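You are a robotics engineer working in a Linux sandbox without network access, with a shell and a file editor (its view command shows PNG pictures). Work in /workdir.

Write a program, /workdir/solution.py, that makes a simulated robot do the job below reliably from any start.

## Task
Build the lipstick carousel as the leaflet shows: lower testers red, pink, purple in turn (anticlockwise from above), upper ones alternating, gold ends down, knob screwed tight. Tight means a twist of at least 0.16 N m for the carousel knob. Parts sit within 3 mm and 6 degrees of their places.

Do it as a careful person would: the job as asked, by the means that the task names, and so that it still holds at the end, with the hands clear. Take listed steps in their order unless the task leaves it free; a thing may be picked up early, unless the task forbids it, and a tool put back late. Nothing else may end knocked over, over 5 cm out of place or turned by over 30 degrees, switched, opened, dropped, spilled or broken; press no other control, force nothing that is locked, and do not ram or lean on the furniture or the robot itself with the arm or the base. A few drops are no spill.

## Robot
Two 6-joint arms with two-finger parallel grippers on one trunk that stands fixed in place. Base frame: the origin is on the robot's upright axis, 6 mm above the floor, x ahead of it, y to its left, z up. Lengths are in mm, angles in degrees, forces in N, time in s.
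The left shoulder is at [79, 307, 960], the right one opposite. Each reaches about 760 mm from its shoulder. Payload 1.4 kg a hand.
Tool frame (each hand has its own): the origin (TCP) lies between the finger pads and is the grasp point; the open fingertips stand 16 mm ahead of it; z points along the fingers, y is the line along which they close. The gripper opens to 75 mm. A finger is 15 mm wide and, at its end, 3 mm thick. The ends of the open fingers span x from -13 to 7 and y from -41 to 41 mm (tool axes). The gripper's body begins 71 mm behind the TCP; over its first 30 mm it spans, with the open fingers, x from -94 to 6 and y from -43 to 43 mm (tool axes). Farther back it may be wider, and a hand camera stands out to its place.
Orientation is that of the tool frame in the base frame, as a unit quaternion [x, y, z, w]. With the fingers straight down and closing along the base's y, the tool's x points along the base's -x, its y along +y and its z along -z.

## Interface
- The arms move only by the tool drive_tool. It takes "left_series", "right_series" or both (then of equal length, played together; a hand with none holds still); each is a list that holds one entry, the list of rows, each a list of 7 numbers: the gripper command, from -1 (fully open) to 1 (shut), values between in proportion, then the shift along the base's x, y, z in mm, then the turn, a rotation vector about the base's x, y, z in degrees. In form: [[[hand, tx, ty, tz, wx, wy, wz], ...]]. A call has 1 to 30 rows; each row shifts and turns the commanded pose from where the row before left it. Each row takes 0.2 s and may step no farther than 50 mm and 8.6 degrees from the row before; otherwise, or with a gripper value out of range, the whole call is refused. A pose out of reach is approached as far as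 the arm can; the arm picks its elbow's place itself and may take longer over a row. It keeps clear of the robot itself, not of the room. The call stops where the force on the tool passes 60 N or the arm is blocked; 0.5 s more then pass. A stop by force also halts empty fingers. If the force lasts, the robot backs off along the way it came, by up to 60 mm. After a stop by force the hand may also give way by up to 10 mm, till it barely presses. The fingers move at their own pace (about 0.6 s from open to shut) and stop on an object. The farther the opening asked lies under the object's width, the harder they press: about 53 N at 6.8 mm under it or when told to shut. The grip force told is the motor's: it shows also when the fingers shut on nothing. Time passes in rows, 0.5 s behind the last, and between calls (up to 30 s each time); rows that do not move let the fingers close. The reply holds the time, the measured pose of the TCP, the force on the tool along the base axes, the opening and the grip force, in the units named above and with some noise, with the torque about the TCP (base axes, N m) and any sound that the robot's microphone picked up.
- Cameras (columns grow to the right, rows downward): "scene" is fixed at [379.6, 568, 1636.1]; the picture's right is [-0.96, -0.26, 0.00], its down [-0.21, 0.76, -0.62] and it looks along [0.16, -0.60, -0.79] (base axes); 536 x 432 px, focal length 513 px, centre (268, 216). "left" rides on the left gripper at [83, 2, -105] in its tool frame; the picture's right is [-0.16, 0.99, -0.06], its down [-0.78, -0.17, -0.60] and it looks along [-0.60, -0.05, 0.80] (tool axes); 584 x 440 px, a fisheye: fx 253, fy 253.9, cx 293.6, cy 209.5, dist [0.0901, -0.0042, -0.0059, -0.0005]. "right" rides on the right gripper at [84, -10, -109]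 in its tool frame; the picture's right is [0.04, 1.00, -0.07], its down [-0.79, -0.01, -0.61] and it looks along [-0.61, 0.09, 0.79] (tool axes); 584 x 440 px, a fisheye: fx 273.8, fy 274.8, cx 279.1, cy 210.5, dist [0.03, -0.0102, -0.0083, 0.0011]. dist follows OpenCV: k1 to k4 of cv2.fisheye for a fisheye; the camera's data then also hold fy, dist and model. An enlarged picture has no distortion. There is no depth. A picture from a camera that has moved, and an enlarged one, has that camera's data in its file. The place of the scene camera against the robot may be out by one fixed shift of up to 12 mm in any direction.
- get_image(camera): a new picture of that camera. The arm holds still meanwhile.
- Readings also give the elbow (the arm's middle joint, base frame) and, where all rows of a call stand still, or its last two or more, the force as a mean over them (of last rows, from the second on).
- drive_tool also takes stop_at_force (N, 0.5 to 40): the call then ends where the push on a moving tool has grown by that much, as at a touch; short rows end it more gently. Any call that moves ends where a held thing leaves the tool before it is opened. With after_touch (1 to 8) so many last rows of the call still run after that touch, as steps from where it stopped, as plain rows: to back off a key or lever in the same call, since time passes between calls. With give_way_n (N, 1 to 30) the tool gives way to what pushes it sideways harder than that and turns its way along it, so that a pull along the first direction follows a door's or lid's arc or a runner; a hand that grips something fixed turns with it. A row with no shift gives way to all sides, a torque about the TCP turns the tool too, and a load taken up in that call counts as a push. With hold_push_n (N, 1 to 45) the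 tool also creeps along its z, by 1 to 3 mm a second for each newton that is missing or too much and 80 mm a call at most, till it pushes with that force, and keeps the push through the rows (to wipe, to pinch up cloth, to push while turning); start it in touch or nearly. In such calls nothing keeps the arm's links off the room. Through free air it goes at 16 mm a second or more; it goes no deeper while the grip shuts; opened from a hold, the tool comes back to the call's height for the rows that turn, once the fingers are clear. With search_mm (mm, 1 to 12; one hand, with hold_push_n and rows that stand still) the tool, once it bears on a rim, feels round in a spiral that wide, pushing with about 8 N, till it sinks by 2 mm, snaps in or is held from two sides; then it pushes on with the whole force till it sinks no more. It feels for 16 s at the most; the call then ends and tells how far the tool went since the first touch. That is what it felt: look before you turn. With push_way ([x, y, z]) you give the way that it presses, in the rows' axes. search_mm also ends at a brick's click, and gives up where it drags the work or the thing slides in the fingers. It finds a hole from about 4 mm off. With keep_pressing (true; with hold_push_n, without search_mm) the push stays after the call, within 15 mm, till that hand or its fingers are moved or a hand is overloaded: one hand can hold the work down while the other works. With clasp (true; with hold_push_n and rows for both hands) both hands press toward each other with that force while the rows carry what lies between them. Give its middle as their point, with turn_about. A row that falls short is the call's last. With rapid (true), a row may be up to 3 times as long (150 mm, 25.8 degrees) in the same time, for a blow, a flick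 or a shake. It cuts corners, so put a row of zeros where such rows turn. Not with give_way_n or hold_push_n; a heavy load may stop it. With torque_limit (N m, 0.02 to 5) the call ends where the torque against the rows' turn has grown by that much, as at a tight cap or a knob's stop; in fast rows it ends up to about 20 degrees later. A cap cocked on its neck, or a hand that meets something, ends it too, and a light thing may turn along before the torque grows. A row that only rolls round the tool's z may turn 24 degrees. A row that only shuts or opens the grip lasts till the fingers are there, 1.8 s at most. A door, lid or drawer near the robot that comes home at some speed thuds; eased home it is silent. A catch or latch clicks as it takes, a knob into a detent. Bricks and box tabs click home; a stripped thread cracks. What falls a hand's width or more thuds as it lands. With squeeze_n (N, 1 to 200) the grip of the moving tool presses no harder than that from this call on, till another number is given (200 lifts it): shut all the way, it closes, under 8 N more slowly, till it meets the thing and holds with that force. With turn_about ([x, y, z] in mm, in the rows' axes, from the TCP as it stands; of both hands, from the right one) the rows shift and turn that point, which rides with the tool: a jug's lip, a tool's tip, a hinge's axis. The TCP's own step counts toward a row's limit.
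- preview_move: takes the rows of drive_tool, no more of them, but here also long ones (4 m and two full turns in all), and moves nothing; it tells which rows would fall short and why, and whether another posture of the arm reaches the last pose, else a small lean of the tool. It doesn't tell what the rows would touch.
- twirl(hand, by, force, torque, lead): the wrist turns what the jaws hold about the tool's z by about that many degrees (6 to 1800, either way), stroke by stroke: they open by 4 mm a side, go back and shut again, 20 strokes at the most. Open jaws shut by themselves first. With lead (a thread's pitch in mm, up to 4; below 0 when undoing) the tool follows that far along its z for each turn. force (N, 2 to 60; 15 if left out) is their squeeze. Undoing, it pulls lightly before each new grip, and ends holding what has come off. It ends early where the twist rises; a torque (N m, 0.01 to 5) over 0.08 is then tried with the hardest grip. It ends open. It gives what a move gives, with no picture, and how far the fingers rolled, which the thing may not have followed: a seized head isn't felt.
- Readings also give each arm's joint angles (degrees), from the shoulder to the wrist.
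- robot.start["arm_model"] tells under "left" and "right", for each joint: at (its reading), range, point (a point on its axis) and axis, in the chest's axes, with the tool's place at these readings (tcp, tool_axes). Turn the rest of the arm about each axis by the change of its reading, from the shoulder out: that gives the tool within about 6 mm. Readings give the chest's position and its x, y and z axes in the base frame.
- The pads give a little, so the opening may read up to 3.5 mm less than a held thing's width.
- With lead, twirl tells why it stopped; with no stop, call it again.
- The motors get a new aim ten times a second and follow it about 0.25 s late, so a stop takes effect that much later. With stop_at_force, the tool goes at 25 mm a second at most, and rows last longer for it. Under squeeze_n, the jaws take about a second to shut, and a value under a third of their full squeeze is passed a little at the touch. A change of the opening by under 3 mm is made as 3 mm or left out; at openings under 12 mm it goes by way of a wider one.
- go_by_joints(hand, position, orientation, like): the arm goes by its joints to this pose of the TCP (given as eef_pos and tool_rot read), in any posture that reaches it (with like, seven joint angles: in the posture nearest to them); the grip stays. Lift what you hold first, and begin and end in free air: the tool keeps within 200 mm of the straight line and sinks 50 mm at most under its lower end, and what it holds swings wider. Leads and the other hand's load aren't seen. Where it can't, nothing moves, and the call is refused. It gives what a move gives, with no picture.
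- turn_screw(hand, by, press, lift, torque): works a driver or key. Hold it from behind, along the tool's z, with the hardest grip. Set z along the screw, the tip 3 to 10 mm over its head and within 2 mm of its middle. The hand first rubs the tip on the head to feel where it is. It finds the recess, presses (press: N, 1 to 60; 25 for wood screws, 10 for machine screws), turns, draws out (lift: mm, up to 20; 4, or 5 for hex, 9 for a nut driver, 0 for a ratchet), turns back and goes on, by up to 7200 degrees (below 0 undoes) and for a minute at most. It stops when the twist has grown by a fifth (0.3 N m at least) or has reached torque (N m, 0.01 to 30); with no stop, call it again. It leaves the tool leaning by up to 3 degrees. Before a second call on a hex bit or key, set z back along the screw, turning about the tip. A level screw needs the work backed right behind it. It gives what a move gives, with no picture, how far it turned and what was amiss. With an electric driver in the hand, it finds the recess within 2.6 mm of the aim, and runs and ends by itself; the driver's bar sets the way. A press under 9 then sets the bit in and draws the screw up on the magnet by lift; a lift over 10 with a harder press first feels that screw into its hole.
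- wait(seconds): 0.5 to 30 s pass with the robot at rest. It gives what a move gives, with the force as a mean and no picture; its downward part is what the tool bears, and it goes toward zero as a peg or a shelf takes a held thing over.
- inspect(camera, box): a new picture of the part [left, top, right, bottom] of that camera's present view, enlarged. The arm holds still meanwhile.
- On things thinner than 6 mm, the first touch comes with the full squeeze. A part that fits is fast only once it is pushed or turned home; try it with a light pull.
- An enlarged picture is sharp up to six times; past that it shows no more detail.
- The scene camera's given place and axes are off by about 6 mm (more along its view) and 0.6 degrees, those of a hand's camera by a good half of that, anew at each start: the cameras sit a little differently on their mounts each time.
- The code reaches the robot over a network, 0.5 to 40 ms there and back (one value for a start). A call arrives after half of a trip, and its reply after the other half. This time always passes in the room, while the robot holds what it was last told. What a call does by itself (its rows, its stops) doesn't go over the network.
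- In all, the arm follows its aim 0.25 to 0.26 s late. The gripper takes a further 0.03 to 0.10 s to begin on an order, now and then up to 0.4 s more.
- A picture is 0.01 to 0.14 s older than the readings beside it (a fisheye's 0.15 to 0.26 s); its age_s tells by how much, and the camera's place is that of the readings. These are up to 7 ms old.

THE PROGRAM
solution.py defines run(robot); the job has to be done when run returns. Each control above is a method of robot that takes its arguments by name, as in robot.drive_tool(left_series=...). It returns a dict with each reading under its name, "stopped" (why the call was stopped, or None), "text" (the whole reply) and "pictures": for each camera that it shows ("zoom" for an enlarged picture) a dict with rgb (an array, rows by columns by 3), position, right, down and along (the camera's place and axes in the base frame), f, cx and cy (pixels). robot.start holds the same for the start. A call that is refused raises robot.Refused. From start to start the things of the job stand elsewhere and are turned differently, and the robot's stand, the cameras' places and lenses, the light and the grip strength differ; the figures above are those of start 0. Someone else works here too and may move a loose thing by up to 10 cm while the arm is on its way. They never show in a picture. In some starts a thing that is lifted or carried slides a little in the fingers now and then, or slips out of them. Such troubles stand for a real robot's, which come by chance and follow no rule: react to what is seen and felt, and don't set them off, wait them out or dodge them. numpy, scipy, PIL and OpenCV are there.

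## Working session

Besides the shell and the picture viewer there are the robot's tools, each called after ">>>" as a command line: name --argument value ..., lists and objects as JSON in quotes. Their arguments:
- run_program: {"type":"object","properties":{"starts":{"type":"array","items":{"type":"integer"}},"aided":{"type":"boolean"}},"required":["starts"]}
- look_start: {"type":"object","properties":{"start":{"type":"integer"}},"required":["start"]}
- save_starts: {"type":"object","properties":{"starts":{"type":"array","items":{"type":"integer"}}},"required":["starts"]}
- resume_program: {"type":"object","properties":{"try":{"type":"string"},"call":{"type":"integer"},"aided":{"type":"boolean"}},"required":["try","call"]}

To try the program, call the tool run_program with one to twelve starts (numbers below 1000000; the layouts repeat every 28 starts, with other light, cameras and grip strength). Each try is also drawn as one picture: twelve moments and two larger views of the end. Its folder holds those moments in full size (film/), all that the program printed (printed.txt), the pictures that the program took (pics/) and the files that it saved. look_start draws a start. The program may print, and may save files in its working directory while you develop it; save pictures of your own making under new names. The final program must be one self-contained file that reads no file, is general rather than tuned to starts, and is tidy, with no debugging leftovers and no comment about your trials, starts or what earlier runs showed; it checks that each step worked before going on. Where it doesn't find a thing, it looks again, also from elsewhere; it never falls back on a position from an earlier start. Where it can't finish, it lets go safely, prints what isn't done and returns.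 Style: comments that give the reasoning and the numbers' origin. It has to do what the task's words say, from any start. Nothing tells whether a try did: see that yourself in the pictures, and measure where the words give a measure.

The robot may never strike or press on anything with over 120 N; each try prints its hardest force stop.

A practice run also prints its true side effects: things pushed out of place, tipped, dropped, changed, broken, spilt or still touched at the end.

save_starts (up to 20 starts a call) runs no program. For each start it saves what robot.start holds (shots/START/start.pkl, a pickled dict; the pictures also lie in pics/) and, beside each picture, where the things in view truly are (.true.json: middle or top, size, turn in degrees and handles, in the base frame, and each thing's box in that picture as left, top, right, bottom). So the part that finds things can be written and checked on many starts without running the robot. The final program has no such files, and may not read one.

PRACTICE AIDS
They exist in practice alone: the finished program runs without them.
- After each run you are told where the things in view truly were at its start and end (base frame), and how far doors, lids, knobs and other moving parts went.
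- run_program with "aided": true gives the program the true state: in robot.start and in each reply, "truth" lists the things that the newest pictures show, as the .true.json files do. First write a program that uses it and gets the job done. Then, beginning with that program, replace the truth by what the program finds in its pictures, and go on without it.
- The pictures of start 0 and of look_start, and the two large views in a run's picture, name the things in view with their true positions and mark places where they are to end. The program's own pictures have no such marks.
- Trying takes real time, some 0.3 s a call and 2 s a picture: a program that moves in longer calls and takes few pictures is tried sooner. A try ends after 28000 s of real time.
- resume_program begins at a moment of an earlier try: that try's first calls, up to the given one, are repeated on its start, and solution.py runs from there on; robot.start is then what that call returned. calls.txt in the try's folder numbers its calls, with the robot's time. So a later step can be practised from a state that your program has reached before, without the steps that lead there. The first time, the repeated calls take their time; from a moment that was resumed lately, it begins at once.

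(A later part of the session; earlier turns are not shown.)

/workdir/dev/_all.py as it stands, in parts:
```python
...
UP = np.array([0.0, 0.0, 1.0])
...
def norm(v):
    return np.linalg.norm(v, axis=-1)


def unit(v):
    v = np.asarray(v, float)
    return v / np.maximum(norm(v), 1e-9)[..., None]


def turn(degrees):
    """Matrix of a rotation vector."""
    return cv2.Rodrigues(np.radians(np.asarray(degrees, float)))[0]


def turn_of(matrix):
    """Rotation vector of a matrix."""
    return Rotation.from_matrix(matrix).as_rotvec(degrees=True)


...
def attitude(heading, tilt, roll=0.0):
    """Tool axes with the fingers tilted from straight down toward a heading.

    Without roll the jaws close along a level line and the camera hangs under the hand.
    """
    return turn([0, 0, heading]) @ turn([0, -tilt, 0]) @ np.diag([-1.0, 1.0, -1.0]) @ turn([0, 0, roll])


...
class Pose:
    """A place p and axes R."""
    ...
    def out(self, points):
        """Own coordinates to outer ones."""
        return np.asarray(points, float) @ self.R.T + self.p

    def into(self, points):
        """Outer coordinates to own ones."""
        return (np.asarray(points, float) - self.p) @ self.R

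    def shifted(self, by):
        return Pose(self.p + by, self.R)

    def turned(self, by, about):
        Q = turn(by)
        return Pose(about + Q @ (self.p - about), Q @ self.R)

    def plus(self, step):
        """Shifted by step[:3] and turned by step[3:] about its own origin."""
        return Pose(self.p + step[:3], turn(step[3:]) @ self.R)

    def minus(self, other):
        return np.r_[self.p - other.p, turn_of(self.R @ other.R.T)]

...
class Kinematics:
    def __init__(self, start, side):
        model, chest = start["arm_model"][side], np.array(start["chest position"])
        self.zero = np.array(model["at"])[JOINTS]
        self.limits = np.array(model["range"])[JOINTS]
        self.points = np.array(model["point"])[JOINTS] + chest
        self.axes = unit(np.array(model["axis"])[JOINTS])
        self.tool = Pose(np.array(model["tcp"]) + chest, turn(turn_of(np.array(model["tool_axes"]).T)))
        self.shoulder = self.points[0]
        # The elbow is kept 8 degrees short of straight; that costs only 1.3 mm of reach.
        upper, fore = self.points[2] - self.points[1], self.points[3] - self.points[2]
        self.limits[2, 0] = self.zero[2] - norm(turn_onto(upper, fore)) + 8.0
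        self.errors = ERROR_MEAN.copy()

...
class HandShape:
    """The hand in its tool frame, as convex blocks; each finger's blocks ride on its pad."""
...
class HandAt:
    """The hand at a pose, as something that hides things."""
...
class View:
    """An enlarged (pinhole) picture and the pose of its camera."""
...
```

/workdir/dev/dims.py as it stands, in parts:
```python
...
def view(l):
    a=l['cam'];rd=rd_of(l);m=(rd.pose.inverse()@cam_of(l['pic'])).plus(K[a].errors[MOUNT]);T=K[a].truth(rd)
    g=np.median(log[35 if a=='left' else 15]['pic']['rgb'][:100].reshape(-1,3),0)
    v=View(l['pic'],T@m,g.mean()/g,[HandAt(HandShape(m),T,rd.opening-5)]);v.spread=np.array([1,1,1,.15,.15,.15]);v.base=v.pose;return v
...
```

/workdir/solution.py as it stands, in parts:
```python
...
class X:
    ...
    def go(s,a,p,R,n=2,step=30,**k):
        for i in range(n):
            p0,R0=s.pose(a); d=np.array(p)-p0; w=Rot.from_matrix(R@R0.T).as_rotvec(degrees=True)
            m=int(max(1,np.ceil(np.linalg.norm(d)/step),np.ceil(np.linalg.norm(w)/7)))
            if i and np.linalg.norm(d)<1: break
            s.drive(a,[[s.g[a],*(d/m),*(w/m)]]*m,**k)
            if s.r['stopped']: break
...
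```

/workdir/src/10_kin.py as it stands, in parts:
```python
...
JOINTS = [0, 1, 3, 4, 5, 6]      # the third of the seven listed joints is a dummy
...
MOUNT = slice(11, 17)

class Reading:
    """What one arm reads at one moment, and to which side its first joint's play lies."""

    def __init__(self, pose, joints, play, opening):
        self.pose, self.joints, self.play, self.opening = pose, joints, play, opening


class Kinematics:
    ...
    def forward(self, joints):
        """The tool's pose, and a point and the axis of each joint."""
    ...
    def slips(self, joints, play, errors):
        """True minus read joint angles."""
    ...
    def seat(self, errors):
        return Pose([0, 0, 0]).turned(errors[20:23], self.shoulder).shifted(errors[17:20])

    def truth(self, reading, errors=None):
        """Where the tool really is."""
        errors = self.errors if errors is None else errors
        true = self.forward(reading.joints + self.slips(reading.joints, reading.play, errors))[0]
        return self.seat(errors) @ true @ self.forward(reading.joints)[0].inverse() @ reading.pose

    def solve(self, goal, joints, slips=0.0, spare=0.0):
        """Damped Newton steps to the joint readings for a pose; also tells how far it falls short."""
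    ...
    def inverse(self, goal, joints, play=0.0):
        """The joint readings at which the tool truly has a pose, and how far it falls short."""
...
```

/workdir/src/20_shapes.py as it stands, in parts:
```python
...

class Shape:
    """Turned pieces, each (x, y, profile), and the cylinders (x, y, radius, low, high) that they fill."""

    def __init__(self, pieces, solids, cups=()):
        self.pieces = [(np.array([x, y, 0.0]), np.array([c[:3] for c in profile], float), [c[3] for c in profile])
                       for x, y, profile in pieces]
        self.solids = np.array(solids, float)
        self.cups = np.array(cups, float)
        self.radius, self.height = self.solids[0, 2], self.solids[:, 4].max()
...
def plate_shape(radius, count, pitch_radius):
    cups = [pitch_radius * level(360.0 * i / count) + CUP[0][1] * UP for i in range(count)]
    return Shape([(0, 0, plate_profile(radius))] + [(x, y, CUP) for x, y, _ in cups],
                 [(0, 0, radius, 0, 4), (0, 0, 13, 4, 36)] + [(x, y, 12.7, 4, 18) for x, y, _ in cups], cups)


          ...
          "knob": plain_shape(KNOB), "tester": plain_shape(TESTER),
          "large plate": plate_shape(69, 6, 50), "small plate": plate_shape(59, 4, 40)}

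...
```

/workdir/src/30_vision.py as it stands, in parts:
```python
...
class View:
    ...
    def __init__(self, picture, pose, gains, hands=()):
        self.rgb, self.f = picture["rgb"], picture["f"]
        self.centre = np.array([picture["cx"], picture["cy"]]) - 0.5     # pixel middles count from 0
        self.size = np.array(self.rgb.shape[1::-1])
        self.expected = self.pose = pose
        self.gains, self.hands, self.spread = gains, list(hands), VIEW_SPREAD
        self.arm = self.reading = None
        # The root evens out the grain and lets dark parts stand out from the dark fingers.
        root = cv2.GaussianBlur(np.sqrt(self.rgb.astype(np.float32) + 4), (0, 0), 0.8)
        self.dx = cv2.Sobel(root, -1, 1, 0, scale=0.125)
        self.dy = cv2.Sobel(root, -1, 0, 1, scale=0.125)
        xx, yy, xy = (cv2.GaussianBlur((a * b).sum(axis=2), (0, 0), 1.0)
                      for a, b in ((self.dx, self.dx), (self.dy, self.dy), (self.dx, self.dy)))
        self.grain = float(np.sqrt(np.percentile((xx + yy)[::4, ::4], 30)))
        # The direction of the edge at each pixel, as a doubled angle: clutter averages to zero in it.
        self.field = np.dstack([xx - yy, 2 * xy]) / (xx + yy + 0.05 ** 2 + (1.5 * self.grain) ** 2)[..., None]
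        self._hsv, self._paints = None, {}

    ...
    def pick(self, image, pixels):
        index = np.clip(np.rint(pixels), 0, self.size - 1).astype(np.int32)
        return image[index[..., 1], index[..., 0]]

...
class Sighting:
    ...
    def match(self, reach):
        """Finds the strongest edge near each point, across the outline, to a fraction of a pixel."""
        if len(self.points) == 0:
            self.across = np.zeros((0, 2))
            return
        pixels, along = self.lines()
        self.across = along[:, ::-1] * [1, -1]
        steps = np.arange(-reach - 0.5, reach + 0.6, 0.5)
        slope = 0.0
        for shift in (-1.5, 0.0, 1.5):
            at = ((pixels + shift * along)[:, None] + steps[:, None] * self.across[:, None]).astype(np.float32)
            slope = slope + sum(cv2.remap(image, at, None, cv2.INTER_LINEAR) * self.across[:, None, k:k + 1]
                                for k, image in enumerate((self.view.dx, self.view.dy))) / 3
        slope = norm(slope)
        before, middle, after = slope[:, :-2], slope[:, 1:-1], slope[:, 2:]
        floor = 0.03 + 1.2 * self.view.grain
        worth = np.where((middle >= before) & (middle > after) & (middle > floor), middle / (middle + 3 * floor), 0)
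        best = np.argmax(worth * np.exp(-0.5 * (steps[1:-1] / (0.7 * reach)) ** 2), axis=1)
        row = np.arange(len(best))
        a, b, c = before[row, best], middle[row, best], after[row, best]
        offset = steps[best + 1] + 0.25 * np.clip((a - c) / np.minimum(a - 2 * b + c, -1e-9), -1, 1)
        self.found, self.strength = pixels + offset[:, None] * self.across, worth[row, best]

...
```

```bash
cd /workdir && cat dev/dims.py dev/t6.py dev/lm.py dev/mont.py; cat solution.py | sed -n 25,100p
```

```text
from lib import *
import scipy.sparse as sp
P=dict(fR=68,fz1=7.5,fr2=67.4,fz2=9.3,fr3=66,fz3=10,fz4=10.5,pR=5,pz=203.5,tR=3.7,pH=217.6,tr2=3,
 rR=16.3,rc=15.7,rb0=3.5,rb1=5.5,rH=9.05,rh=7,ri=5.4,riz=7.4,rz=8.4,
 sR=10.4,sH=50,dR=21,dH=46,di=5.4,dL=21.4,
 kR=15,kz1=13,kr2=14.3,kz2=15,kr3=12.5,kz3=16.3,kH=17,
 eg=9,ez=23,eR=9.2,ez1=66.5,er2=8.5,ez2=68.6,er3=6.5,ez3=69.8,
 cR=12.7,cH=18,cc=11.2,ci=9.7,ciz=16.5,LR=69,SR=59,th=3.3,hR=13,hH=36,hi=5.4,Lp=50,Sp=40,Lt=68.6,St=58.6)
FIX=dict(fR=.02,pH=.3,rH=.1,sH=.1,dH=.1,hH=.1,LR=.15,SR=.15,rR=.07,sR=.07,dR=.07,ez3=.1,eR=.06)
def prof(kind,p):
    g=type('o',(),p)
    if kind=='foot': return [[(0,0,0,None),(g.fR,0,0,"maroon"),(g.fR,g.fz1,0,None),(g.fr2,g.fz2,0,None),(g.fr3,g.fz3,0,"maroon"),(g.pR,g.fz4,0,None),(g.pR,g.pz,0,None),(g.tR,g.pz+1.8,0,None),(g.tR,g.pH-1.2,0,None),(g.tr2,g.pH,0,None),(0,g.pH,0,None)]],0
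    if kind=='ring': return [[(g.ri,1.6,0,None),(g.rh,0,1,"steel"),(g.rc,0,0,None),(g.rR,g.rH-g.rz,0,"steel"),(g.rR,g.rb0,1,"black"),(g.rR,g.rb1,1,"steel"),(g.rR,g.rz,0,None),(g.rc,g.rH,0,"steel"),(g.rh,g.rH,1,None),(g.ri,g.riz,1,None),(g.ri,1.6,0,None)]],0
    if kind=='spacer': return [[(5.4,1.6,0,None),(7,0,0,"maroon"),(g.sR,0,0,"maroon"),(g.sR,g.sH,0,"maroon"),(7,g.sH,0,None),(5.4,48.4,0,None)]],0
    if kind=='drum': return [[(5.4,1.6,0,None),(7,0,0,"maroon"),(g.dR,0,0,"maroon"),(g.dL,4,0,"maroon"),(g.dL,42,0,"maroon"),(g.dR,g.dH,0,"maroon"),(g.di,g.dH,1,None),(g.di,36,0,None)]],0
    if kind=='knob': return [[(4,8,0,None),(4,1.5,0,None),(5.5,0,1,"gold"),(g.kR,0,0,"gold"),(g.kR,g.kz1,0,None),(g.kr2,g.kz2,0,None),(g.kr3,g.kz3,0,"gold"),(0,g.kz3+.4,0,None)]],0
    if kind=='tester': return [[(0,15,0,"gold"),(g.eg,15.,0,"gold"),(g.eR,g.ez,1,"cap"),(g.eR,g.ez1,0,None),(g.er2,g.ez2,0,None),(g.er3,g.ez3,0,"cap"),(0,70,0,None)]],0
    R,pp,Rt=(g.LR,g.Lp,g.Lt) if kind[0]=='l' else (g.SR,g.Sp,g.St)
    return [[(5.4,1.6,0,None),(7,0,1,"cream"),(R,0,1,"gold"),(Rt,g.th,1,"cream"),(g.hR,g.th,0,"cream"),(g.hR,g.hH,1,"cream"),(g.hi,g.hH,1,None),(g.hi,26,0,None)],[(g.cR,g.th,0,"cream"),(g.cR,g.cH,1,None),(g.cc,g.cH,0,None),(g.ci,g.ciz,1,None),(g.ci,g.th,0,None)]],pp
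def setshapes():
    for k in SHAPES:
        pr,pp=prof(k,P)
        if 'plate' in k:
            n=6 if k[0]=='l' else 4;c=[pp*level(360*i/n) for i in range(n)]
            sh=Shape([(0,0,pr[0])]+[(x,y,pr[1]) for x,y,_ in c],[(0,0,pr[0][3][0],0,P['th']),(0,0,P['hR'],P['th'],P['hH'])]+[(x,y,P['cR'],P['th'],P['cH']) for x,y,_ in c],c)
        elif k=='foot': sh=Shape([(0,0,pr[0])],SHAPES[k].solids)
        else: sh=plain_shape(pr[0])
        SHAPES[k].__dict__.update(sh.__dict__)
setshapes()
st,log=pickle.load(open('../runs/007_start4/log.pkl','rb'));log6=pickle.load(open('../runs/006_start4/log.pkl','rb'))[1]
K={a:Kinematics(st,a) for a in('left','right')}
K['left'].errors[:17]=[1.11,.16,-.02,-2.1,-.99,-.47,.07,.02,.15,.87,.1,-1.91,-.48,.97,.36,0,0]
K['right'].errors[:17]=[-1.18,.73,-.38,1.63,.94,-2.9,.06,0,.54,.74,.12,.41,1.31,3.18,.28,-.4,-.08]
s=1.072
def view(l):
    a=l['cam'];rd=rd_of(l);m=(rd.pose.inverse()@cam_of(l['pic'])).plus(K[a].errors[MOUNT]);T=K[a].truth(rd)
    g=np.median(log[35 if a=='left' else 15]['pic']['rgb'][:100].reshape(-1,3),0)
    v=View(l['pic'],T@m,g.mean()/g,[HandAt(HandShape(m),T,rd.opening-5)]);v.spread=np.array([1,1,1,.15,.15,.15]);v.base=v.pose;return v
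L=[(l,i>=17) for i,l in enumerate(log) if i>8 and (l['tag']!='wide' or i in(12,14,22))]+[(l,False) for i,l in enumerate(log6) if i in(0,1,16,17,27,28,29,30,38,42,46,50,53,54,69,70,80,81,82,83,84,90,93,95,99)]
V=[(view(l),m) for l,m in L]
parts=[]
for t in truth(4):
    n=t['name'];k={'carousel foot':'foot','thrust ring':'ring','large carousel plate':'large plate','small carousel plate':'small plate','spacer tube':'spacer','sign drum':'drum'}.get(n,'tester')
    parts.append(Part(k,Pose(np.r_[t['centre'][:2],t['foot_top_z'][0]]+[3,-11,-8],turn([0,0,{'large plate':28,'small plate':46}.get(k,0)])),s,n.split()[0] if k=='tester' else None))
parts.append(Part('tester',Pose([496+3,-283-11,740]),s,'brown'))
v=view(log6[93]);g=cv2.morphologyEx((v.paint('gold')>.5).astype(np.uint8),cv2.MORPH_OPEN,np.ones((5,5)));n,lab,stt,cen=cv2.connectedComponentsWithStats(g)
c=[v.on_level(c,745) for c in cen[1:]];c=min(c,key=lambda c:norm(c[:2]-[690,-180]));print('knob',c)
parts.append(Part('knob',Pose([*c[:2],736]),s))
SS=[]
for v,moved in V:
    ps=[p for p in parts if not(moved and p.kind=='drum')]
    for p in ps:
        if v.pose.into(p.middle)[2]<60 or not (v.covers(v.project(p.middle)) or v.covers(v.project(p.top))) or p.radius*v.f/v.pose.into(p.middle)[2]<14: continue
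        q=spot(v,p,Belief(p.pose,2.5,1.5,0.1,2 if 'plate' in p.kind else 0),ps)
        if q.edges>.55 and len(q.points)>30: q.part=p;SS.append(q)
    v._paints={};v._hsv=None;v.field=None
print(len(SS),{k:sum(q.part.kind==k for q in SS) for k in SHAPES})
views=list({id(q.view):q.view for q in SS}.values());names=list(P);P0=dict(P);pose0={p:p.pose for p in parts}
for it in range(12):
    n=6*(len(parts)+len(views))+len(names);H=np.zeros((n,n));g=np.zeros(n);b=n-len(names)
    zt=np.mean([p.pose.p[2] for p in parts if p.kind!='tester'])
    for i,p in enumerate(parts):
        w=1/np.array([10,10,3 if p.kind=='tester' else .3,*[1 if p.kind=='tester' else .1]*2,10 if 'plate' in p.kind else .01])**2;o=p.pose.minus(pose0[p]);o[2]=p.pose.p[2]-zt-(4 if p.kind=='tester' else 0)
        H[6*i:6*i+6,6*i:6*i+6]+=np.diag(w);g[6*i:6*i+6]+=w*o
    for i,v in enumerate(views,len(parts)):
        w=1/v.spread**2;H[6*i:6*i+6,6*i:6*i+6]+=np.diag(w);g[6*i:6*i+6]+=w*v.pose.minus(v.expected)
    for i,k in enumerate(names):
        w=1/FIX.get(k,.7)**2;H[b+i,b+i]+=w;g[b+i]+=w*(P[k]-P0[k])
    DV={}
    for kind in SHAPES:
        A=lambda pr:[np.array([c[:2] for c in x],float) for x in pr]
        p0,pp0=prof(kind,P);DV[kind]=[]
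        for k in names:
            p1,pp1=prof(kind,{**P,k:P[k]+1});DV[kind].append(([a-c for a,c in zip(A(p1),A(p0))],pp1-pp0))
    for q in SS:
        if it>1: q.trace();q.match(4 if it<7 else 2.5)
        if q.part.kind=='tester': q.strength=q.strength*(q.ids>1.2)
        m,jp,jv,_=q.equations([30,10,5,4,4,3,3,2,2,2,2,2][it]);sl=jp[:,:3]@q.part.pose.R*s
        cup=q.ids>=100;cen=np.zeros((len(m),3))
        if cup.any(): C=q.part.shape.cups;cen[cup]=C[np.argmin(norm(q.points[cup,None,:2]-C[:,:2]),1)]
        er=unit((q.points-cen)*[1,1,0]);lo=np.floor(q.ids%100).astype(int);hi=np.ceil(q.ids%100).astype(int);Jp=np.zeros((len(m),len(names)))
        for j,(dv,dp) in enumerate(DV[q.part.kind]):
            d=np.zeros((len(m),2));d[~cup]=(dv[0][lo[~cup]]+dv[0][hi[~cup]])/2
            if cup.any(): d[cup]=(dv[1][lo[cup]]+dv[1][hi[cup]])/2
            Jp[:,j]=np.sum(sl*(er*d[:,:1]+UP*d[:,1:]+dp*unit(cen*[1,1,0])),1)
        i=parts.index(q.part);k=views.index(q.view)+len(parts);idx=np.r_[6*i:6*i+6,6*k:6*k+6,b:n];Jm=np.c_[jp,jv,Jp]
        H[np.ix_(idx,idx)]+=Jm.T@Jm;g[idx]+=Jm.T@m
    d=-np.linalg.solve(H,g)
    for i,t in enumerate(parts+views): t.pose=t.pose.plus(d[6*i:6*i+6])
    for i,k in enumerate(names): P[k]+=d[b+i]
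    setshapes()
sd=np.sqrt(np.diag(np.linalg.inv(H)))[b:]
print(' '.join(f'{k}={P[k]:.2f}({e:.2f})' for k,e in zip(names,sd)))
for p in parts: print(p,p.pose.p,turn_of(p.pose.R),np.round(np.mean([q.share() for q in SS if q.part is p] or [0]),2))
print(np.std([v.pose.minus(v.expected) for v in views],0))
from lib import *
o=[]
for run,idx in(('006_start4',(31,84)),('006_start9',(31,))):
    st,log=pickle.load(open(f'../runs/{run}/log.pkl','rb'))
    for i in idx:
        l=log[i];rd=rd_of(l);m=rd.pose.inverse()@cam_of(l['pic']);v=View(l['pic'],m,np.ones(3))
        for sg in(-1,1):
            c=v.project(np.array([0,sg*42,0.]));x0,y0=int(c[0]-60),int(c[1]-60);k=4
            im=cv2.resize((255*(v.rgb[y0:y0+150,x0:x0+120,::-1]/255)**.5).astype(np.uint8),None,fx=k,fy=k,interpolation=cv2.INTER_CUBIC)
            for a,b in FINGER_LINES:
                q=[tuple(int(z) for z in (v.project(np.array([p[0],sg*(rd.opening/2+p[1]),p[2]]))-[x0,y0]+.5)*k) for p in(a,b)]
                cv2.line(im,q[0],q[1],(0,0,255),1,cv2.LINE_AA)
            o.append(im)
mont(o,6,sz=320)
import sys,pickle,cv2,numpy as np
st,log=pickle.load(open(sys.argv[1]+'/log.pkl','rb'))
n=int(sys.argv[2]); sz=int(sys.argv[3]); idx=[int(a) for a in sys.argv[4:]]
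o=[]
for i in idx:
    im=log[i]['pic']['rgb'][:,:,::-1]; c=np.zeros((584,584,3),np.uint8); c[:im.shape[0],:im.shape[1]]=im
    c=cv2.resize(c,(sz,sz),interpolation=cv2.INTER_AREA if sz<584 else cv2.INTER_CUBIC); cv2.putText(c,f"{i} {log[i]['tag']} f{log[i]['pic']['f']:.0f}",(3,14),0,0.5,(0,255,255),1); o.append(c)
while len(o)%n:o.append(np.zeros_like(o[0]))
cv2.imwrite('/workdir/dev/a.png',np.vstack([np.hstack(o[i:i+n]) for i in range(0,len(o),n)]))
import sys,cv2,numpy as np
out=sys.argv[1]; n=int(sys.argv[2]); fs=sys.argv[3:]
ims=[cv2.imread(f) for f in fs]
H=max(i.shape[0] for i in ims);W=max(i.shape[1] for i in ims)
o=[]
for f,i in zip(fs,ims):
    c=np.zeros((H,W,3),np.uint8);c[:i.shape[0],:i.shape[1]]=i
    cv2.putText(c,f.split('/')[-1][:-4],(3,14),0,0.5,(0,255,255),1);o.append(c)
while len(o)%n:o.append(np.zeros_like(o[0]))
cv2.imwrite(out,np.vstack([np.hstack(o[i:i+n]) for i in range(0,len(o),n)]))
        s.log.append(dict(cam=a,pic=z,r={k:v for k,v in s.r.items() if k not in('pictures','text')},tag=tag,box=box)); return z
    def save(s): pickle.dump((({k:v for k,v in s.robot.start.items()}),s.log),open('log.pkl','wb'))
def proj(p,X):
    d=np.array(X)-p['position']; z=d@p['along']
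    return np.array([p['cx']+p['f']*(d@p['right'])/z,p['cy']+p['f']*(d@p['down'])/z])
def run(robot):
    x=X(robot); T=robot.start['truth']; sc=robot.start['pictures']['scene']
    a='right'
    p=np.array([400,-250,1000.])
    def shots(tag):
        pp,R=x.pose(a)
        for c,w in(([-20,0,-110],170),([-30,0,-30],75),([85,0,-110],45)):
            u,v=proj(sc,pp+R@c); x.shot('scene',[max(0,u-w),max(0,v-w*.8),min(535,u+w),min(431,v+w*.8)],tag)
    y=p+[30,0,60]-sc['position'];y/=np.linalg.norm(y); xx=np.array([-1.,0,-0.3]);xx-=y*(xx@y);xx/=np.linalg.norm(xx)
    x.go(a,p,np.c_[xx,y,np.cross(xx,y)]); x.grip(a,0.2); shots('side')
    x.go(a,p,att(0,10))
    xx=-y; yy=np.array([-1.,0,-0.3]);yy-=xx*(xx@yy);yy/=np.linalg.norm(yy)
    x.go(a,p,np.c_[xx,yy,np.cross(xx,yy)]); shots('front'); x.grip(a,-1); shots('front')
    x.go(a,[330,-330,950],att(0,30))
    # reach
    for th in (45,50,55,65):
        for r in range(660,750,10):
            p0,R0=x.pose(a); d=np.array([60+r,-300,755])-p0; w=Rot.from_matrix(att(0,th)@R0.T).as_rotvec(degrees=True)
            t=robot.preview_move(right_series=[[[-1,*map(float,d),*map(float,w)]]])['text']
            if r==660: print(t)
            if 'mm' in t or 'short' in t: print(th,r,t); break
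    tz=744
    def close(a,c,views,tag,box=[200,100,380,280]):
        for psi,th,d,z in views:
            h=np.radians(psi); x.go(a,[c[0]-d*np.cos(h),c[1]-d*np.sin(h),tz+z],att(psi,th)); x.shot(a,box,tag); x.shot(a,[130,30,450,330],'wide')
    close(a,(447,-329),[(0,30,40,100),(0,55,40,50)],'tester',[170,80,410,320])
    x.go(a,[400,-329,900],att(0,45));x.go(a,[620,-300,900],att(30,45))
    close(a,(589,-202),[(70,45,40,80),(70,50,40,35)],'drum')
    close(a,(690,-175),[(35,50,45,70),(35,52,45,35)],'knob')
    x.go(a,[620,-300,900],att(30,45));x.go(a,[330,-330,950],att(0,30))
    close(a,(501,-6),[(35,50,30,225)],'tip',[230,150,350,270])
    close(a,(501,-6),[(0,50,130,120),(0,50,130,40)],'foot',[130,30,450,330])
    x.go(a,[330,-50,950],att(0,30));x.go(a,[330,-330,950],att(0,30))
    a='left'
    close(a,(432,227),[(0,10,10,110),(0,30,50,90),(0,50,90,45)],'small',[160,70,420,300])
    x.go(a,[350,300,900],att(0,30));x.go(a,[560,430,900],att(-50,40))
    close(a,(607,351),[(-60,35,25,50),(-60,48,35,28)],'ring')
    x.go(a,[560,430,850],att(-50,40));x.go(a,[480,380,850],att(-40,30))
    close(a,(538,321),[(-40,30,25,80),(-40,50,35,35)],'spacer')
    x.go(a,[480,380,900],att(-40,30))
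    close(a,(625,235),[(0,30,30,110),(-25,45,70,120)],'large',[160,30,420,290])
    x.save()
```

View /workdir/start0/pics/000_scene.png

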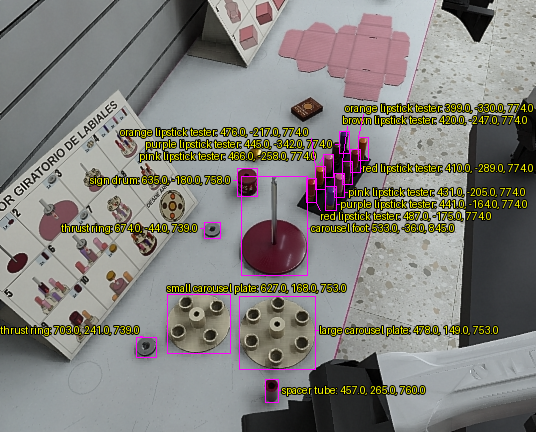

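```bash
cd /workdir && python - <<'E'
import re
s=open('src/20_shapes.py').read()
a=s.index('FOOT = ');b=s.index('class Shape:')
s=s[:a]+'''FOOT = [(0, 0, 0, None), (68, 0, 0, "maroon"), (68, 7, 0, None), (67.2, 8.8, 0, None), (66, 9.6, 0, "maroon"),
        (4.9, 10.5, 0, None), (4.9, 204.2, 0, None), (3.6, 206, 0, None), (3.6, 216.4, 0, None), (3, 217.6, 0, None),
        (0, 217.6, 0, None)]
RING = [(5.2, 2, 0, None), (7.4, 0, 1, "steel"), (16.3, 0, 0, None), (16.9, 0.6, 0, "steel"), (16.9, 3.5, 1, "black"),
        (16.9, 5.5, 1, "steel"), (16.9, 8.4, 0, None), (16.3, 9, 0, "steel"), (7.4, 9, 1, None), (5.2, 7, 1, None),
        (5.2, 2, 0, None)]
SPACER = [(5.2, 2, 0, None), (7.4, 0, 0, "maroon"), (10.9, 0, 0, "maroon"), (10.9, 50, 0, "maroon"),
          (7.4, 50, 0, None), (5.2, 48, 0, None)]
DRUM = [(5.2, 2, 0, None), (7.4, 0, 0, "maroon"), (22, 0, 0, "maroon"), (22, 46, 0, "maroon"), (5.2, 46, 1, None),
        (5.2, 36, 0, None)]
KNOB = [(4, 8, 0, None), (4, 1.5, 0, None), (5.5, 0, 1, "gold"), (15, 0, 0, "gold"), (15, 13, 0, None),
        (14.3, 15, 0, None), (12.5, 16.3, 0, "gold"), (0, 17, 0, None)]
TESTER = [(0, 0, 0, "gold"), (8.3, 0, 0, None), (9.15, 0.8, 0, "gold"), (9.3, 24.5, 1, "cap"), (9.4, 66.5, 0, None),
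          (8.6, 68.6, 0, None), (6.5, 69.8, 0, "cap"), (0, 70, 0, None)]
CUP = [(13.2, 4, 0, "cream"), (13.2, 20, 1, None), (10.8, 20, 0, None), (9.9, 18.4, 1, None), (9.9, 4, 0, None)]


def plate_profile(radius):
    return [(5.2, 2, 0, None), (7.4, 0, 1, "cream"), (radius, 0, 1, "gold"), (radius, 3.7, 1, "cream"),
            (14, 4, 0, "cream"), (14, 36, 1, "cream"), (5.2, 36, 1, None), (5.2, 26, 0, None)]


'''+s[b:]
s=s.replace("(0, 0, 13, 4, 36)] + [(x, y, 12.7, 4, 18)","(0, 0, 14, 4, 36)] + [(x, y, 13.2, 4, 20)").replace("plate_shape(69, 6, 50)","plate_shape(69, 6, 52)").replace("plate_shape(59, 4, 40)","plate_shape(59, 4, 42)")
open('src/20_shapes.py','w').write(s)
s=open('src/30_vision.py').read()
a=s.index("        # The root evens out");b=s.index("        self.grain =")
s=s[:a]+'''        smooth = cv2.GaussianBlur(self.rgb.astype(np.float32), (0, 0), 0.8)
        self.dx = cv2.Sobel(smooth, -1, 1, 0, scale=0.125)
        self.dy = cv2.Sobel(smooth, -1, 0, 1, scale=0.125)
        # Slopes count against the root of the brightness: that evens out the grain, and lets
        # dark parts stand out from the dark fingers.
        self.boost = 0.5 / np.sqrt(cv2.GaussianBlur(smooth, (0, 0), 2.0) + 4)
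        dx, dy = self.dx * self.boost, self.dy * self.boost
        xx, yy, xy = (cv2.GaussianBlur(cv2.transform(a * b, np.ones((1, 3))), (0, 0), 1.0)
                      for a, b in ((dx, dx), (dy, dy), (dx, dy)))
'''+s[b:]
s=s.replace("        slope = norm(slope)\n","        slope = norm(slope * self.view.pick(self.view.boost, pixels)[:, None])\n")
open('src/30_vision.py','w').write(s)
import pickle
st=pickle.load(open('shots/3/start.pkl','rb'))
print(st.keys()); print(st['text'][:1500]); print({k:v for k,v in st['pictures']['left'].items() if k!='rgb'}); print(st['arm_model']['right'])
st,log=pickle.load(open('runs/007_start4/log.pkl','rb'))
for i in (9,10,13): print(log[i]['box'],{k:v for k,v in log[i]['pic'].items() if k!='rgb'})
print(log[10]['r'])
E
head -c 1500 runs/007_start4/calls.txt; du -sh runs/*; df -h /workdir | tail -1
```

```text
dict_keys(['stopped', 'text', 'clock', 'left_eef_pos', 'left_tool_rot', 'left_ft_force', 'left_torque', 'left_opening', 'left_grasp_force', 'left_joint angles', 'left_elbow', 'right_eef_pos', 'right_tool_rot', 'right_ft_force', 'right_torque', 'right_opening', 'right_grasp_force', 'right_joint angles', 'right_elbow', 'chest position', 'chest axes', 'pictures', 'arm_model'])
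clock: 0.0
left_eef_pos: [289.7, 415.9, 966.2]
left_tool_rot: [0.0, 1.0, 0.005, -0.003]
left_ft_force: [1.1, -0.6, 0.5]
left_torque: [-0.01, 0.01, 0.01]
left_opening: 74.9
left_grasp_force: 0.2
left_joint angles: [-22.6, 5.6, 0.0, 101.9, 72.6, 90.7, -22.6]
left_elbow: [102.1, 317.9, 1223.1]
right_eef_pos: [224.2, -503.1, 967.4]
right_tool_rot: [0.001, 1.0, -0.005, 0.0]
right_ft_force: [0.2, 0.1, -0.6]
right_torque: [-0.02, -0.02, 0.04]
right_opening: 74.9
right_grasp_force: 0.0
right_joint angles: [-44.0, 3.8, 0.0, 103.6, 72.2, 90.4, -44.0]
right_elbow: [87.0, -325.9, 1222.9]
chest position: [-0.1, -0.0, 959.9]
chest axes: [[1.0, -0.0003, 0.0], [0.0003, 1.0, 0.0], [0.0, 0.0, 1.0]]
{'position': array([ 209.7,  421.7, 1073.2]), 'right': array([0.0324, 0.9995, 0.0048]), 'down': array([ 0.7383, -0.0271,  0.6739]), 'along': array([ 0.6736, -0.0183, -0.7389]), 'f': 269.1, 'cx': 277.6, 'cy': 228.3, 'fy': 270.1, 'dist': array([ 0.054 , -0.0004, -0.0098,  0.001 ]), 'model': 'fisheye', 'age_s': 0.195}
{'at': [-44.05, 3.78, 0.0, 103.58, 72.23, 90.38, -43.96], 'range': [[-148.0, 173.0], [-88.0, 118.0], [0.0, 0.0], [2.0, 175.0], [-88.0, 88.0], [2.0, 178.0], [-118.0, 118.0]], 'point': [[60.0, -300.0, -40.9], [74.4, -313.9, 0.0], [74.4, -313.9, 0.0], [86.9, -326.0, 263.4], [267.9, -501.0, 247.6], [296.6, -528.9, 173.9], [268.2, -501.7, 138.3]], 'axis': [[0.0, 0.0, 1.0], [0.6952, 0.7188, 0.0], [0.0, 0.0, 0.0], [0.6952, 0.7188, 0.0], [0.6952, 0.7188, 0.0], [-0.7188, 0.6952, -0.0071], [0.0005, -0.0097, -1.0]], 'slides': [False, False, False, False, False, False, False], 'tcp': [224.3, -503.0, 7.3], 'tool_axes': [[-1.0, 0.0014, -0.0006], [0.0014, 1.0, -0.0097], [0.0005, -0.0097, -1.0]]}
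[170, 80, 410, 320] {'position': array([ 284.2, -342.4,  901. ]), 'right': array([-0.0759,  0.9961,  0.045 ]), 'down': array([ 0.4328, -0.0078,  0.9015]), 'along': array([ 0.8984,  0.0879, -0.4305]), 'f': 527.3, 'cx': 301.4, 'cy': 341.6, 'age_s': 0.187}
[130, 30, 450, 330] {'position': array([ 284.1, -342.3,  900.5]), 'right': array([-0.0755,  0.9961,  0.0456]), 'down': array([ 0.4342, -0.0082,  0.9007]), 'along': array([ 0.8977,  0.0878, -0.4319]), 'f': 331.7, 'cx': 300.4, 'cy': 375.9, 'age_s': 0.171}
[200, 100, 380, 280] {'position': array([ 542.3, -370.4,  847.4]), 'right': array([-0.9643,  0.264 ,  0.0204]), 'down': array([0.0682, 0.1733, 0.9825]), 'along': array([ 0.2559,  0.9488, -0.1851]), 'f': 747.3, 'cx': 303.7, 'cy': 387.8, 'age_s': 0.194}
{'stopped': None, 'clock': 18.6, 'left_eef_pos': [286.3, 425.5, 968.7], 'left_tool_rot': [-0.003, 1.0, 0.009, 0.0], 'left_ft_force': [-0.2, 0.6, 1.0], 'left_torque': [-0.01, 0.06, 0.03], 'left_opening': 75.0, 'left_grasp_force': 0.1, 'left_joint angles': [-24.4, 5.3, 0.0, 101.6, 72.7, 90.9, -24.1], 'left_elbow': [101.1, 318.0, 1223.1], 'right_eef_pos': [407.7, -329.2, 845.2], 'right_tool_rot': [-0.002, 0.966, 0.001, 0.26], 'right_ft_force': [-1.4, 0.4, 0.0], 'right_torque': [-0.01, -0.02, -0.03], 'right_opening': 75.0, 'right_grasp_force': 0.1, 'right_joint angles': [-5.6, 8.9, 0.0, 130.1, 11.0, 87.0, -5.0], 'right_elbow': [120.1, -305.9, 1220.9], "right joints allow a turn about the tool's z of": [130.0, -120.0], 'chest position': [0.0, -0.0, 960.0], 'chest axes': [[1.0, 0.0, 0.0], [0.0, 1.0, 0.0], [0.0, 0.0, 1.0]], 'truth': [{'name': 'carousel foot', 'centre': [501.0, -6.0, 860.0], 'size': [146.0, 146.0, 233.0], 'yaw': -83.0, 'tilt': 0, 'foot_top_z': [744.0, 977.0]}, {'name': 'thrust ring', 'centre': [664.0, 50.0, 748.0], 'size':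 [36.0, 35.0, 10.0], 'yaw': -90.0, 'tilt': 0, 'foot_top_z': [744.0, 753.0]}, {'name': 'thrust ring', 'centre': [607.0, 351.0, 748.0], 'size': [36.0, 35.0, 10.0], 'yaw': -60.0, 'tilt': 0, 'foot_top_z': [744.0, 753.0]}, {'name': 'large carousel plate', 'centre': [625.0, 235.0, 763.0], 'size': [148.0, 148.0, 39.0], 'yaw': -91.0, 'tilt': 0, 'foot_top_z': [744.0, 782.0]}, {'name': 'spacer tube', 'centre': [538.0, 321.0, 770.0], 'size': [24.0, 22.0, 54.0], 'yaw': -87.0, 'tilt': 0, 'foot_top_z': [744.0, 797.0]}, {'name': 'small carousel plate', 'centre': [432.0, 227.0, 763.0], 'size': [127.0, 127.0, 39.0], 'yaw': -89.0, 'tilt': 0, 'foot_top_z': [744.0, 782.0]}, {'name': 'sign drum', 'centre': [589.0, -202.0, 768.0], 'size': [47.0, 45.0, 49.0], 'yaw': -74.0, 'tilt': 0, 'foot_top_z': [744.0, 793.0]}, {'name': 'red lipstick tester', 'centre': [446.0, -284.0, 785.0], 'size': [20.0, 20.0, 75.0], 'yaw': -175.0, 'tilt': 0, 'foot_top_z': [748.0, 823.0]}, {'name': 'pink lipstick tester', 'centre': [495.0, -238.0, 785.0], 'size': [20.0, 20.0, 75.0], 'yaw': -171.0, 'tilt': 0, 'foot_top_z': [748.0, 823.0]}, {'name': 'purple lipstick tester', 'centre': [444.0, -149.0, 785.0], 'size': [20.0, 20.0, 75.0], 'yaw': 0.0, 'tilt': 0, 'foot_top_z': [748.0, 823.0]}, {'name': 'red lipstick tester', 'centre': [493.0, -148.0, 785.0], 'size': [20.0, 20.0, 75.0], 'yaw': -155.0, 'tilt': 0, 'foot_top_z': [748.0, 823.0]}, {'name': 'pink lipstick tester', 'centre': [445.0, -194.0, 785.0], 'size': [20.0, 20.0, 75.0], 'yaw': -152.0, 'tilt': 0, 'foot_top_z': [748.0, 823.0]}, {'name': 'purple lipstick tester', 'centre': [497.0, -328.0, 785.0], 'size': [20.0, 20.0, 75.0], 'yaw': 179.0, 'tilt': 0, 'foot_top_z': [748.0, 823.0]}, {'name': 'orange lipstick tester', 'centre': [494.0, -193.0, 785.0], 'size': [20.0, 20.0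, 75.0], 'yaw': 114.0, 'tilt': 0, 'foot_top_z': [748.0, 823.0]}, {'name': 'brown lipstick tester', 'centre': [445.0, -239.0, 785.0], 'size': [20.0, 20.0, 75.0], 'yaw': -62.0, 'tilt': 0, 'foot_top_z': [748.0, 823.0]}, {'name': 'orange lipstick tester', 'centre': [447.0, -329.0, 785.0], 'size': [20.0, 20.0, 75.0], 'yaw': 145.0, 'tilt': 0, 'foot_top_z': [748.0, 823.0]}]}
1 2.8 s drive_tool
2 3.9 s drive_tool
3 3.9 s inspect
4 3.9 s inspect
5 3.9 s inspect
6 5.7 s drive_tool
7 6.4 s drive_tool
8 9.7 s drive_tool
9 10.4 s drive_tool
10 10.4 s inspect
11 10.5 s inspect
12 10.5 s inspect
13 11.6 s drive_tool
14 11.6 s inspect
15 11.7 s inspect
16 11.7 s inspect
17 15.2 s drive_tool
18 15.9 s drive_tool
19 15.9 s preview_move
20 16.0 s preview_move
21 16.0 s preview_move
22 16.0 s preview_move
23 16.0 s preview_move
24 16.0 s preview_move
25 16.1 s preview_move
26 16.1 s preview_move
27 16.1 s preview_move
28 16.1 s preview_move
29 16.1 s preview_move
30 16.1 s preview_move
31 16.1 s preview_move
32 16.2 s preview_move
33 16.2 s preview_move
34 16.2 s preview_move
35 16.2 s preview_move
36 16.2 s preview_move
37 16.2 s preview_move
38 16.3 s preview_move
39 16.3 s preview_move
40 16.3 s preview_move
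41 16.3 s preview_move
42 17.8 s drive_tool
43 18.6 s drive_tool
44 18.6 s inspect
45 18.6 s inspect
46 19.9 s drive_tool
47 20.7 s drive_tool
48 20.7 s inspect
49 20.7 s inspect
50 22.1 s drive_tool
51 22.8 s drive_tool
52 24.9 s drive_tool
53 25.6 s drive_tool
54 27.3 s drive_tool
55 28.0 s drive_tool
56 28.1 s inspect
57 28.1 s inspect
58 29.0 s drive_tool
59 29.7 s drive_tool
60 29.8 s inspect
61 29.8 s inspect
62 31.5 s drive_tool
63 32.2 s drive_tool
64 32.2 s inspect
65 32.3 s inspect
66 33.2 s drive_tool
67 33.9 s drive_tool
68 34.0 s inspect
69 34.0 s inspect
70 35.7 s drive_tool
71 36.4 s drive_tool
72 39.0 s drive_tool
73 39.7 s drive_tool
71.2M	runs/002_start1
8.1M	runs/004_start4
9.2M	runs/005_start4
153M	runs/006_start4
155M	runs/006_start9
67M	runs/007_start4
/dev/vda        252G  1.9G   80G   3% /
```

```bash
cd /workdir && python - <<'E'
s=open('src/10_kin.py').read()
s=s.replace('''class Reading:
    """What one arm reads at one moment, and to which side its first joint's play lies."""

    def __init__(self, pose, joints, play, opening):
        self.pose, self.joints, self.play, self.opening = pose, joints, play, opening
''','''class Reading:
    """What one arm reads at one moment, and to which side its first joint's play lies."""

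    def __init__(self, joints, play, opening):
        self.joints, self.play, self.opening = joints, play, opening
''')
s=s.replace('''        true = self.forward(reading.joints + self.slips(reading.joints, reading.play, errors))[0]
        return self.seat(errors) @ true @ self.forward(reading.joints)[0].inverse() @ reading.pose
''','''        return self.seat(errors) @ self.forward(reading.joints + self.slips(reading.joints, reading.play, errors))[0]
''')
open('src/10_kin.py','w').write(s)
E
cat > src/40_arm.py <<'E'
# --------------------------------------------------------------------------
# Driving an arm by its true pose
# --------------------------------------------------------------------------

FULL_OPENING = 75.0
# How far (degrees) each joint's command has to lead before friction lets it go.
FRICTION_LEAD = np.zeros(6)


class Arm:
    def __init__(self, robot, side):
        self.robot, self.side = robot, side
        self.sign = 1 if side == "left" else -1
        self.kin = Kinematics(robot.start, side)
        self.lens = robot.start["pictures"][side]
        self.given_mount = self.kin.tool.inverse() @ camera_pose(self.lens)
        self.seen_mount = self.given_mount
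        self.shape = HandShape(self.given_mount)
        self.gains = np.ones(3)
        self.other = None
        self.reading = Reading(self.kin.zero, 0.0, FULL_OPENING)
        self.lead = np.zeros(6)
        self.grip = -1.0
        self.held, self.hold = None, None       # the part in the fingers, and its pose in the tool frame
        self.read(robot.start)

    def read(self, reply):
        pose = Pose(reply[self.side + "_eef_pos"], Rotation.from_quat(reply[self.side + "_tool_rot"]).as_matrix())
        self.settle_at(pose, np.array(reply[self.side + "_joint angles"])[JOINTS], reply[self.side + "_opening"])
        self.force = np.array(reply[self.side + "_ft_force"])

    def settle_at(self, pose, joints, opening):
        """The pose is read ten times finer than the joints, so these are solved from it."""
        joints = self.kin.solve(pose, joints, spare=-2.0)[0]
        play = np.clip(self.reading.play + (joints[0] - self.reading.joints[0]) / (self.kin.errors[10] + 1e-3), -1, 1)
        self.reading = Reading(joints, play, opening)
        self.refresh()

    def refresh(self):
        self.pose = self.kin.truth(self.reading)
        if self.held:
            self.held.pose = self.pose @ self.hold

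    @property
    def opening(self):
        return self.reading.opening

    def mount(self, errors=None):
        errors = self.kin.errors if errors is None else errors
        return self.seen_mount.turned(errors[MOUNT][3:], 5 * UP).shifted(errors[MOUNT][:3])

    @property
    def camera(self):
        return self.pose @ self.mount()

    def hand(self):
        return HandAt(self.shape, self.pose, self.opening)

    def fisheye(self, points):
        """Where points show in the camera's whole picture."""
        lens, local = self.lens, self.camera.into(points)
        angle = np.arctan2(norm(local[:, :2]), local[:, 2]).clip(0, 1.3)
        angle = angle * (1 + sum(k * angle ** (2 * i + 2) for i, k in enumerate(lens["dist"])))
        return unit(local[:, :2]) * angle[:, None] * [lens["f"], lens["fy"]] + [lens["cx"], lens["cy"]]

    def look(self, points):
        """An enlarged picture that takes in the points."""
        pixels = self.fisheye(np.asarray(points, float))
        size = np.array(self.lens["rgb"].shape[1::-1])
        # Under a sixth of the width there is no more detail; over 400 pixels the rim is stretched too far.
        half = np.clip(np.ptp(pixels, axis=0).max() / 2 + 6, size[0] / 12, 200)
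        middle = np.clip((pixels.min(axis=0) + pixels.max(axis=0)) / 2, half, size - half)
        frame = [int(v) for v in np.r_[middle - half, middle + half]]
        picture = self.robot.inspect(camera=self.side, box=frame)["pictures"]["zoom"]
        self.settle_at(camera_pose(picture) @ self.given_mount.inverse(), self.reading.joints, self.opening)
        view = View(picture, self.camera, self.gains, [self.hand(), self.other.hand()])
        view.arm, view.reading = self, self.reading
        return view

    def drive(self, rows, **options):
        series = [[[float(self.grip), *map(float, row)] for row in rows]]
        reply = self.robot.drive_tool(**{self.side + "_series": series}, **options)
        self.other.read(reply)
        return reply

    def follow(self, poses, pace=35.0, rest=1, **options):
        """Goes straight from pose to pose, by that many mm a row; gives the last reply."""
        joints, play, lead = self.reading.joints, self.reading.play, self.lead
        half_play = self.kin.errors[10]
        command, plan = self.kin.forward(joints + lead)[0], []
        for pose in between([self.pose, *poses], pace, min(7.0, pace / 3)):
            free = self.kin.inverse(pose, joints)[0]
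            # The first joint has to take up its play before the arm turns; under 0.2 mm that is not worth it.
            wanted = free[0] - (joints[0] - half_play * play)
            if abs(wanted) > 0.02 or wanted * play > 0:
                play = np.sign(wanted)
            free[0] += half_play * play
            lead = lead + (np.sign(free - joints) * FRICTION_LEAD - lead) * np.clip(np.abs(free - joints) / 0.03, 0, 1)
            joints, before, command = free, command, self.kin.forward(free + lead)[0]
            step = command.minus(before)
            count = int(max(norm(step[:3]) / 49, norm(step[3:]) / 8.5)) + 1
            plan += [(step / count, joints, play, lead)] * count
        plan += [(np.zeros(6), joints, play, lead)] * rest
        for first in range(0, len(plan), 30):
            _, joints, play, lead = plan[first:first + 30][-1]
            reply = self.drive([row for row, *_ in plan[first:first + 30]], **options)
            self.read(reply)
            if reply["stopped"]:
                self.lead = np.zeros(6)
                break
            self.lead = np.clip(lead + joints - self.reading.joints, -FRICTION_LEAD, FRICTION_LEAD)
        return reply

    def set_fingers(self, opening, **options):
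        self.grip = float(np.clip(1 - 2 * opening / FULL_OPENING, -1, 1))
        self.read(self.drive([np.zeros(6)], **options))


def camera_pose(picture):
    return Pose(picture["position"], turn(turn_of(np.c_[picture["right"], picture["down"], picture["along"]])))


def between(poses, shift, angle):
    """Poses along straight legs, no farther apart than that; the first is left out."""
    steps = []
    for a, b in zip(poses, poses[1:]):
        gap = b.minus(a)
        count = int(max(norm(gap[:3]) / shift, norm(gap[3:]) / angle)) + 1
        steps += [a.plus(gap * (i + 1) / count) for i in range(count)]
    return steps


E
cat > dev/rec.py <<'E'


# ---------------- development recorder (not in the final program) ----------------
import pickle as _pk, time as _tm, traceback as _tb
np.set_printoptions(precision=2, suppress=True, linewidth=170)
class _Rec:
    def __init__(s, robot):
        s._r = robot; s.start = robot.start; s.Refused = robot.Refused; s.n = 0
        s.f = open('rec.pkl', 'wb'); _pk.dump(dict(robot.start), s.f); s.last = robot.start
    def __getattr__(s, name):
        fn = getattr(s._r, name)
        def call(**k):
            r = fn(**k); s.n += 1
            if name != 'inspect': s.last = r
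            _pk.dump((name, k, dict(r)), s.f); s.f.flush()
            return r
        return call
_run = run
def run(robot):
    global REC
    REC = _Rec(robot); t = _tm.time(); c = _tm.process_time()
    try: _run(REC)
    except Exception: print(_tb.format_exc())
    print('calls', REC.n, 'real %.0f cpu %.0f clock %s' % (_tm.time() - t, _tm.process_time() - c, REC.last['clock']))
E
cat > dev/build.sh <<'E'
#!/bin/bash
# usage: build.sh [extra files...]  -> dev solution with recorder ; build.sh final
cd /workdir
if [ "$1" = final ]; then cat src/[0-9]*.py > solution.py; else cat src/[0-9]*.py "$@" dev/rec.py > solution.py; fi
python -c "import ast;ast.parse(open('solution.py').read())" && wc -l solution.py
E
chmod +x dev/build.sh
cat > dev/e1.py <<'E'
SURVEY=[(300,330,1040,25,15),(400,150,1050,30,10),(400,90,1050,0,20),(470,220,1040,-25,20),(580,150,1040,10,35),(600,230,1040,70,30),(560,380,1030,50,25),(450,400,1020,10,20)]
def run(robot):
    L,R=Arm(robot,'left'),Arm(robot,'right');L.other=R;R.other=L
    for a in (L,R):
        for x,y,z,h,t in SURVEY:
            p=Pose([x,a.sign*y,z],attitude(-a.sign*h,t))
            a.follow([p],rest=2)
            print(a.side,a.pose.minus(p),a.reading.joints)
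            a.look(a.camera.out([[-.9,-.25,1],[.9,-.25,1]]))
        a.follow([Pose([300,a.sign*400,1000],attitude(0,15))])
    if robot.start['truth'][0]['centre'][0]%2==1:
        a=R;c=Pose([560,-330,900],attitude(0,50));a.follow([c.shifted([0,0,60]),c]);g=np.random.default_rng(0)
        for i in range(50):
            s=[1,2,4,8,20][i%5]
            a.follow([c.plus(np.r_[g.normal(size=3)*s,g.normal(size=3)*s/4])],pace=10)
E
dev/build.sh dev/e1.py && cd dev && python - <<'E'
from lib import *
exec(open('e1.py').read())
st=pickle.load(open('../shots/3/start.pkl','rb'));K=Kinematics(st,'right');q=K.zero
for x,y,z,h,t in SURVEY:
    t0=time.time();q,s=K.inverse(Pose([x,-y,z],attitude(h,t)),q);print(q,round(s,2),round(time.time()-t0,4))
print([(s,truth(s)[0]['centre'][0]) for s in range(12)])
E
```

```text
931 solution.py
[ -7.18  -8.8   97.66  77.78  82.02 -31.28] 0.0 0.0027
[24.04 26.94 52.57 86.   88.96 -5.86] 23.96 0.0029
[ 32.91  24.11  57.48  80.49 100.8   31.32] 0.0 0.0018
[ 12.34  28.98  52.43  81.51 102.07  35.65] 0.0 0.0017
[16.84 52.39 21.77 76.03 93.95  5.62] 46.78 0.0043
[  3.04  76.74  21.77  86.    62.39 -63.68] 240.39 0.0134
[-12.12  64.63  21.77  86.    67.89 -59.66] 176.74 0.013
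[-15.32  21.64  68.3   70.91  81.52 -23.96] 0.0 0.0023
[(0, 533.0), (1, 523.0), (2, 503.0), (3, 559.0), (4, 501.0), (5, 571.0), (6, 537.0), (7, 533.0), (8, 521.0), (9, 571.0), (10, 521.0), (11, 508.0)]
```

```bash
cd /workdir/dev && python - <<'E'
from lib import *
st=pickle.load(open('../shots/3/start.pkl','rb'));K=Kinematics(st,'right')
for x,y,z,h in [(300,330,1040,25),(400,150,1030,30),(400,90,1030,0),(470,220,1000,-25),(560,150,1030,10),(560,320,930,70),(520,380,950,50),(450,400,1000,10),(600,300,920,20),(600,300,900,50)]:
    ok=[t for t in range(0,80,5) if K.inverse(Pose([x,-y,z],attitude(h,t)),K.zero)[1]<1]
    print((x,y,z,h),ok[:1],ok[-1:])
E
```

```text
(300, 330, 1040, 25) [5] [75]
(400, 150, 1030, 30) [10] [75]
(400, 90, 1030, 0) [15] [75]
(470, 220, 1000, -25) [10] [75]
(560, 150, 1030, 10) [35] [75]
(560, 320, 930, 70) [25] [75]
(520, 380, 950, 50) [15] [75]
(450, 400, 1000, 10) [10] [75]
(600, 300, 920, 20) [25] [75]
(600, 300, 900, 50) [25] [75]
```

```bash
cd /workdir && sed -i '1s/.*/SURVEY=[(300,330,1040,25,15),(400,150,1030,30,15),(400,90,1030,0,22),(450,130,1030,15,40),(450,240,1030,-20,22),(450,400,1000,10,20),(520,380,950,50,25),(560,320,930,70,32),(590,310,930,25,28)]/' dev/e1.py && dev/build.sh dev/e1.py
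```

```text
931 solution.py
```

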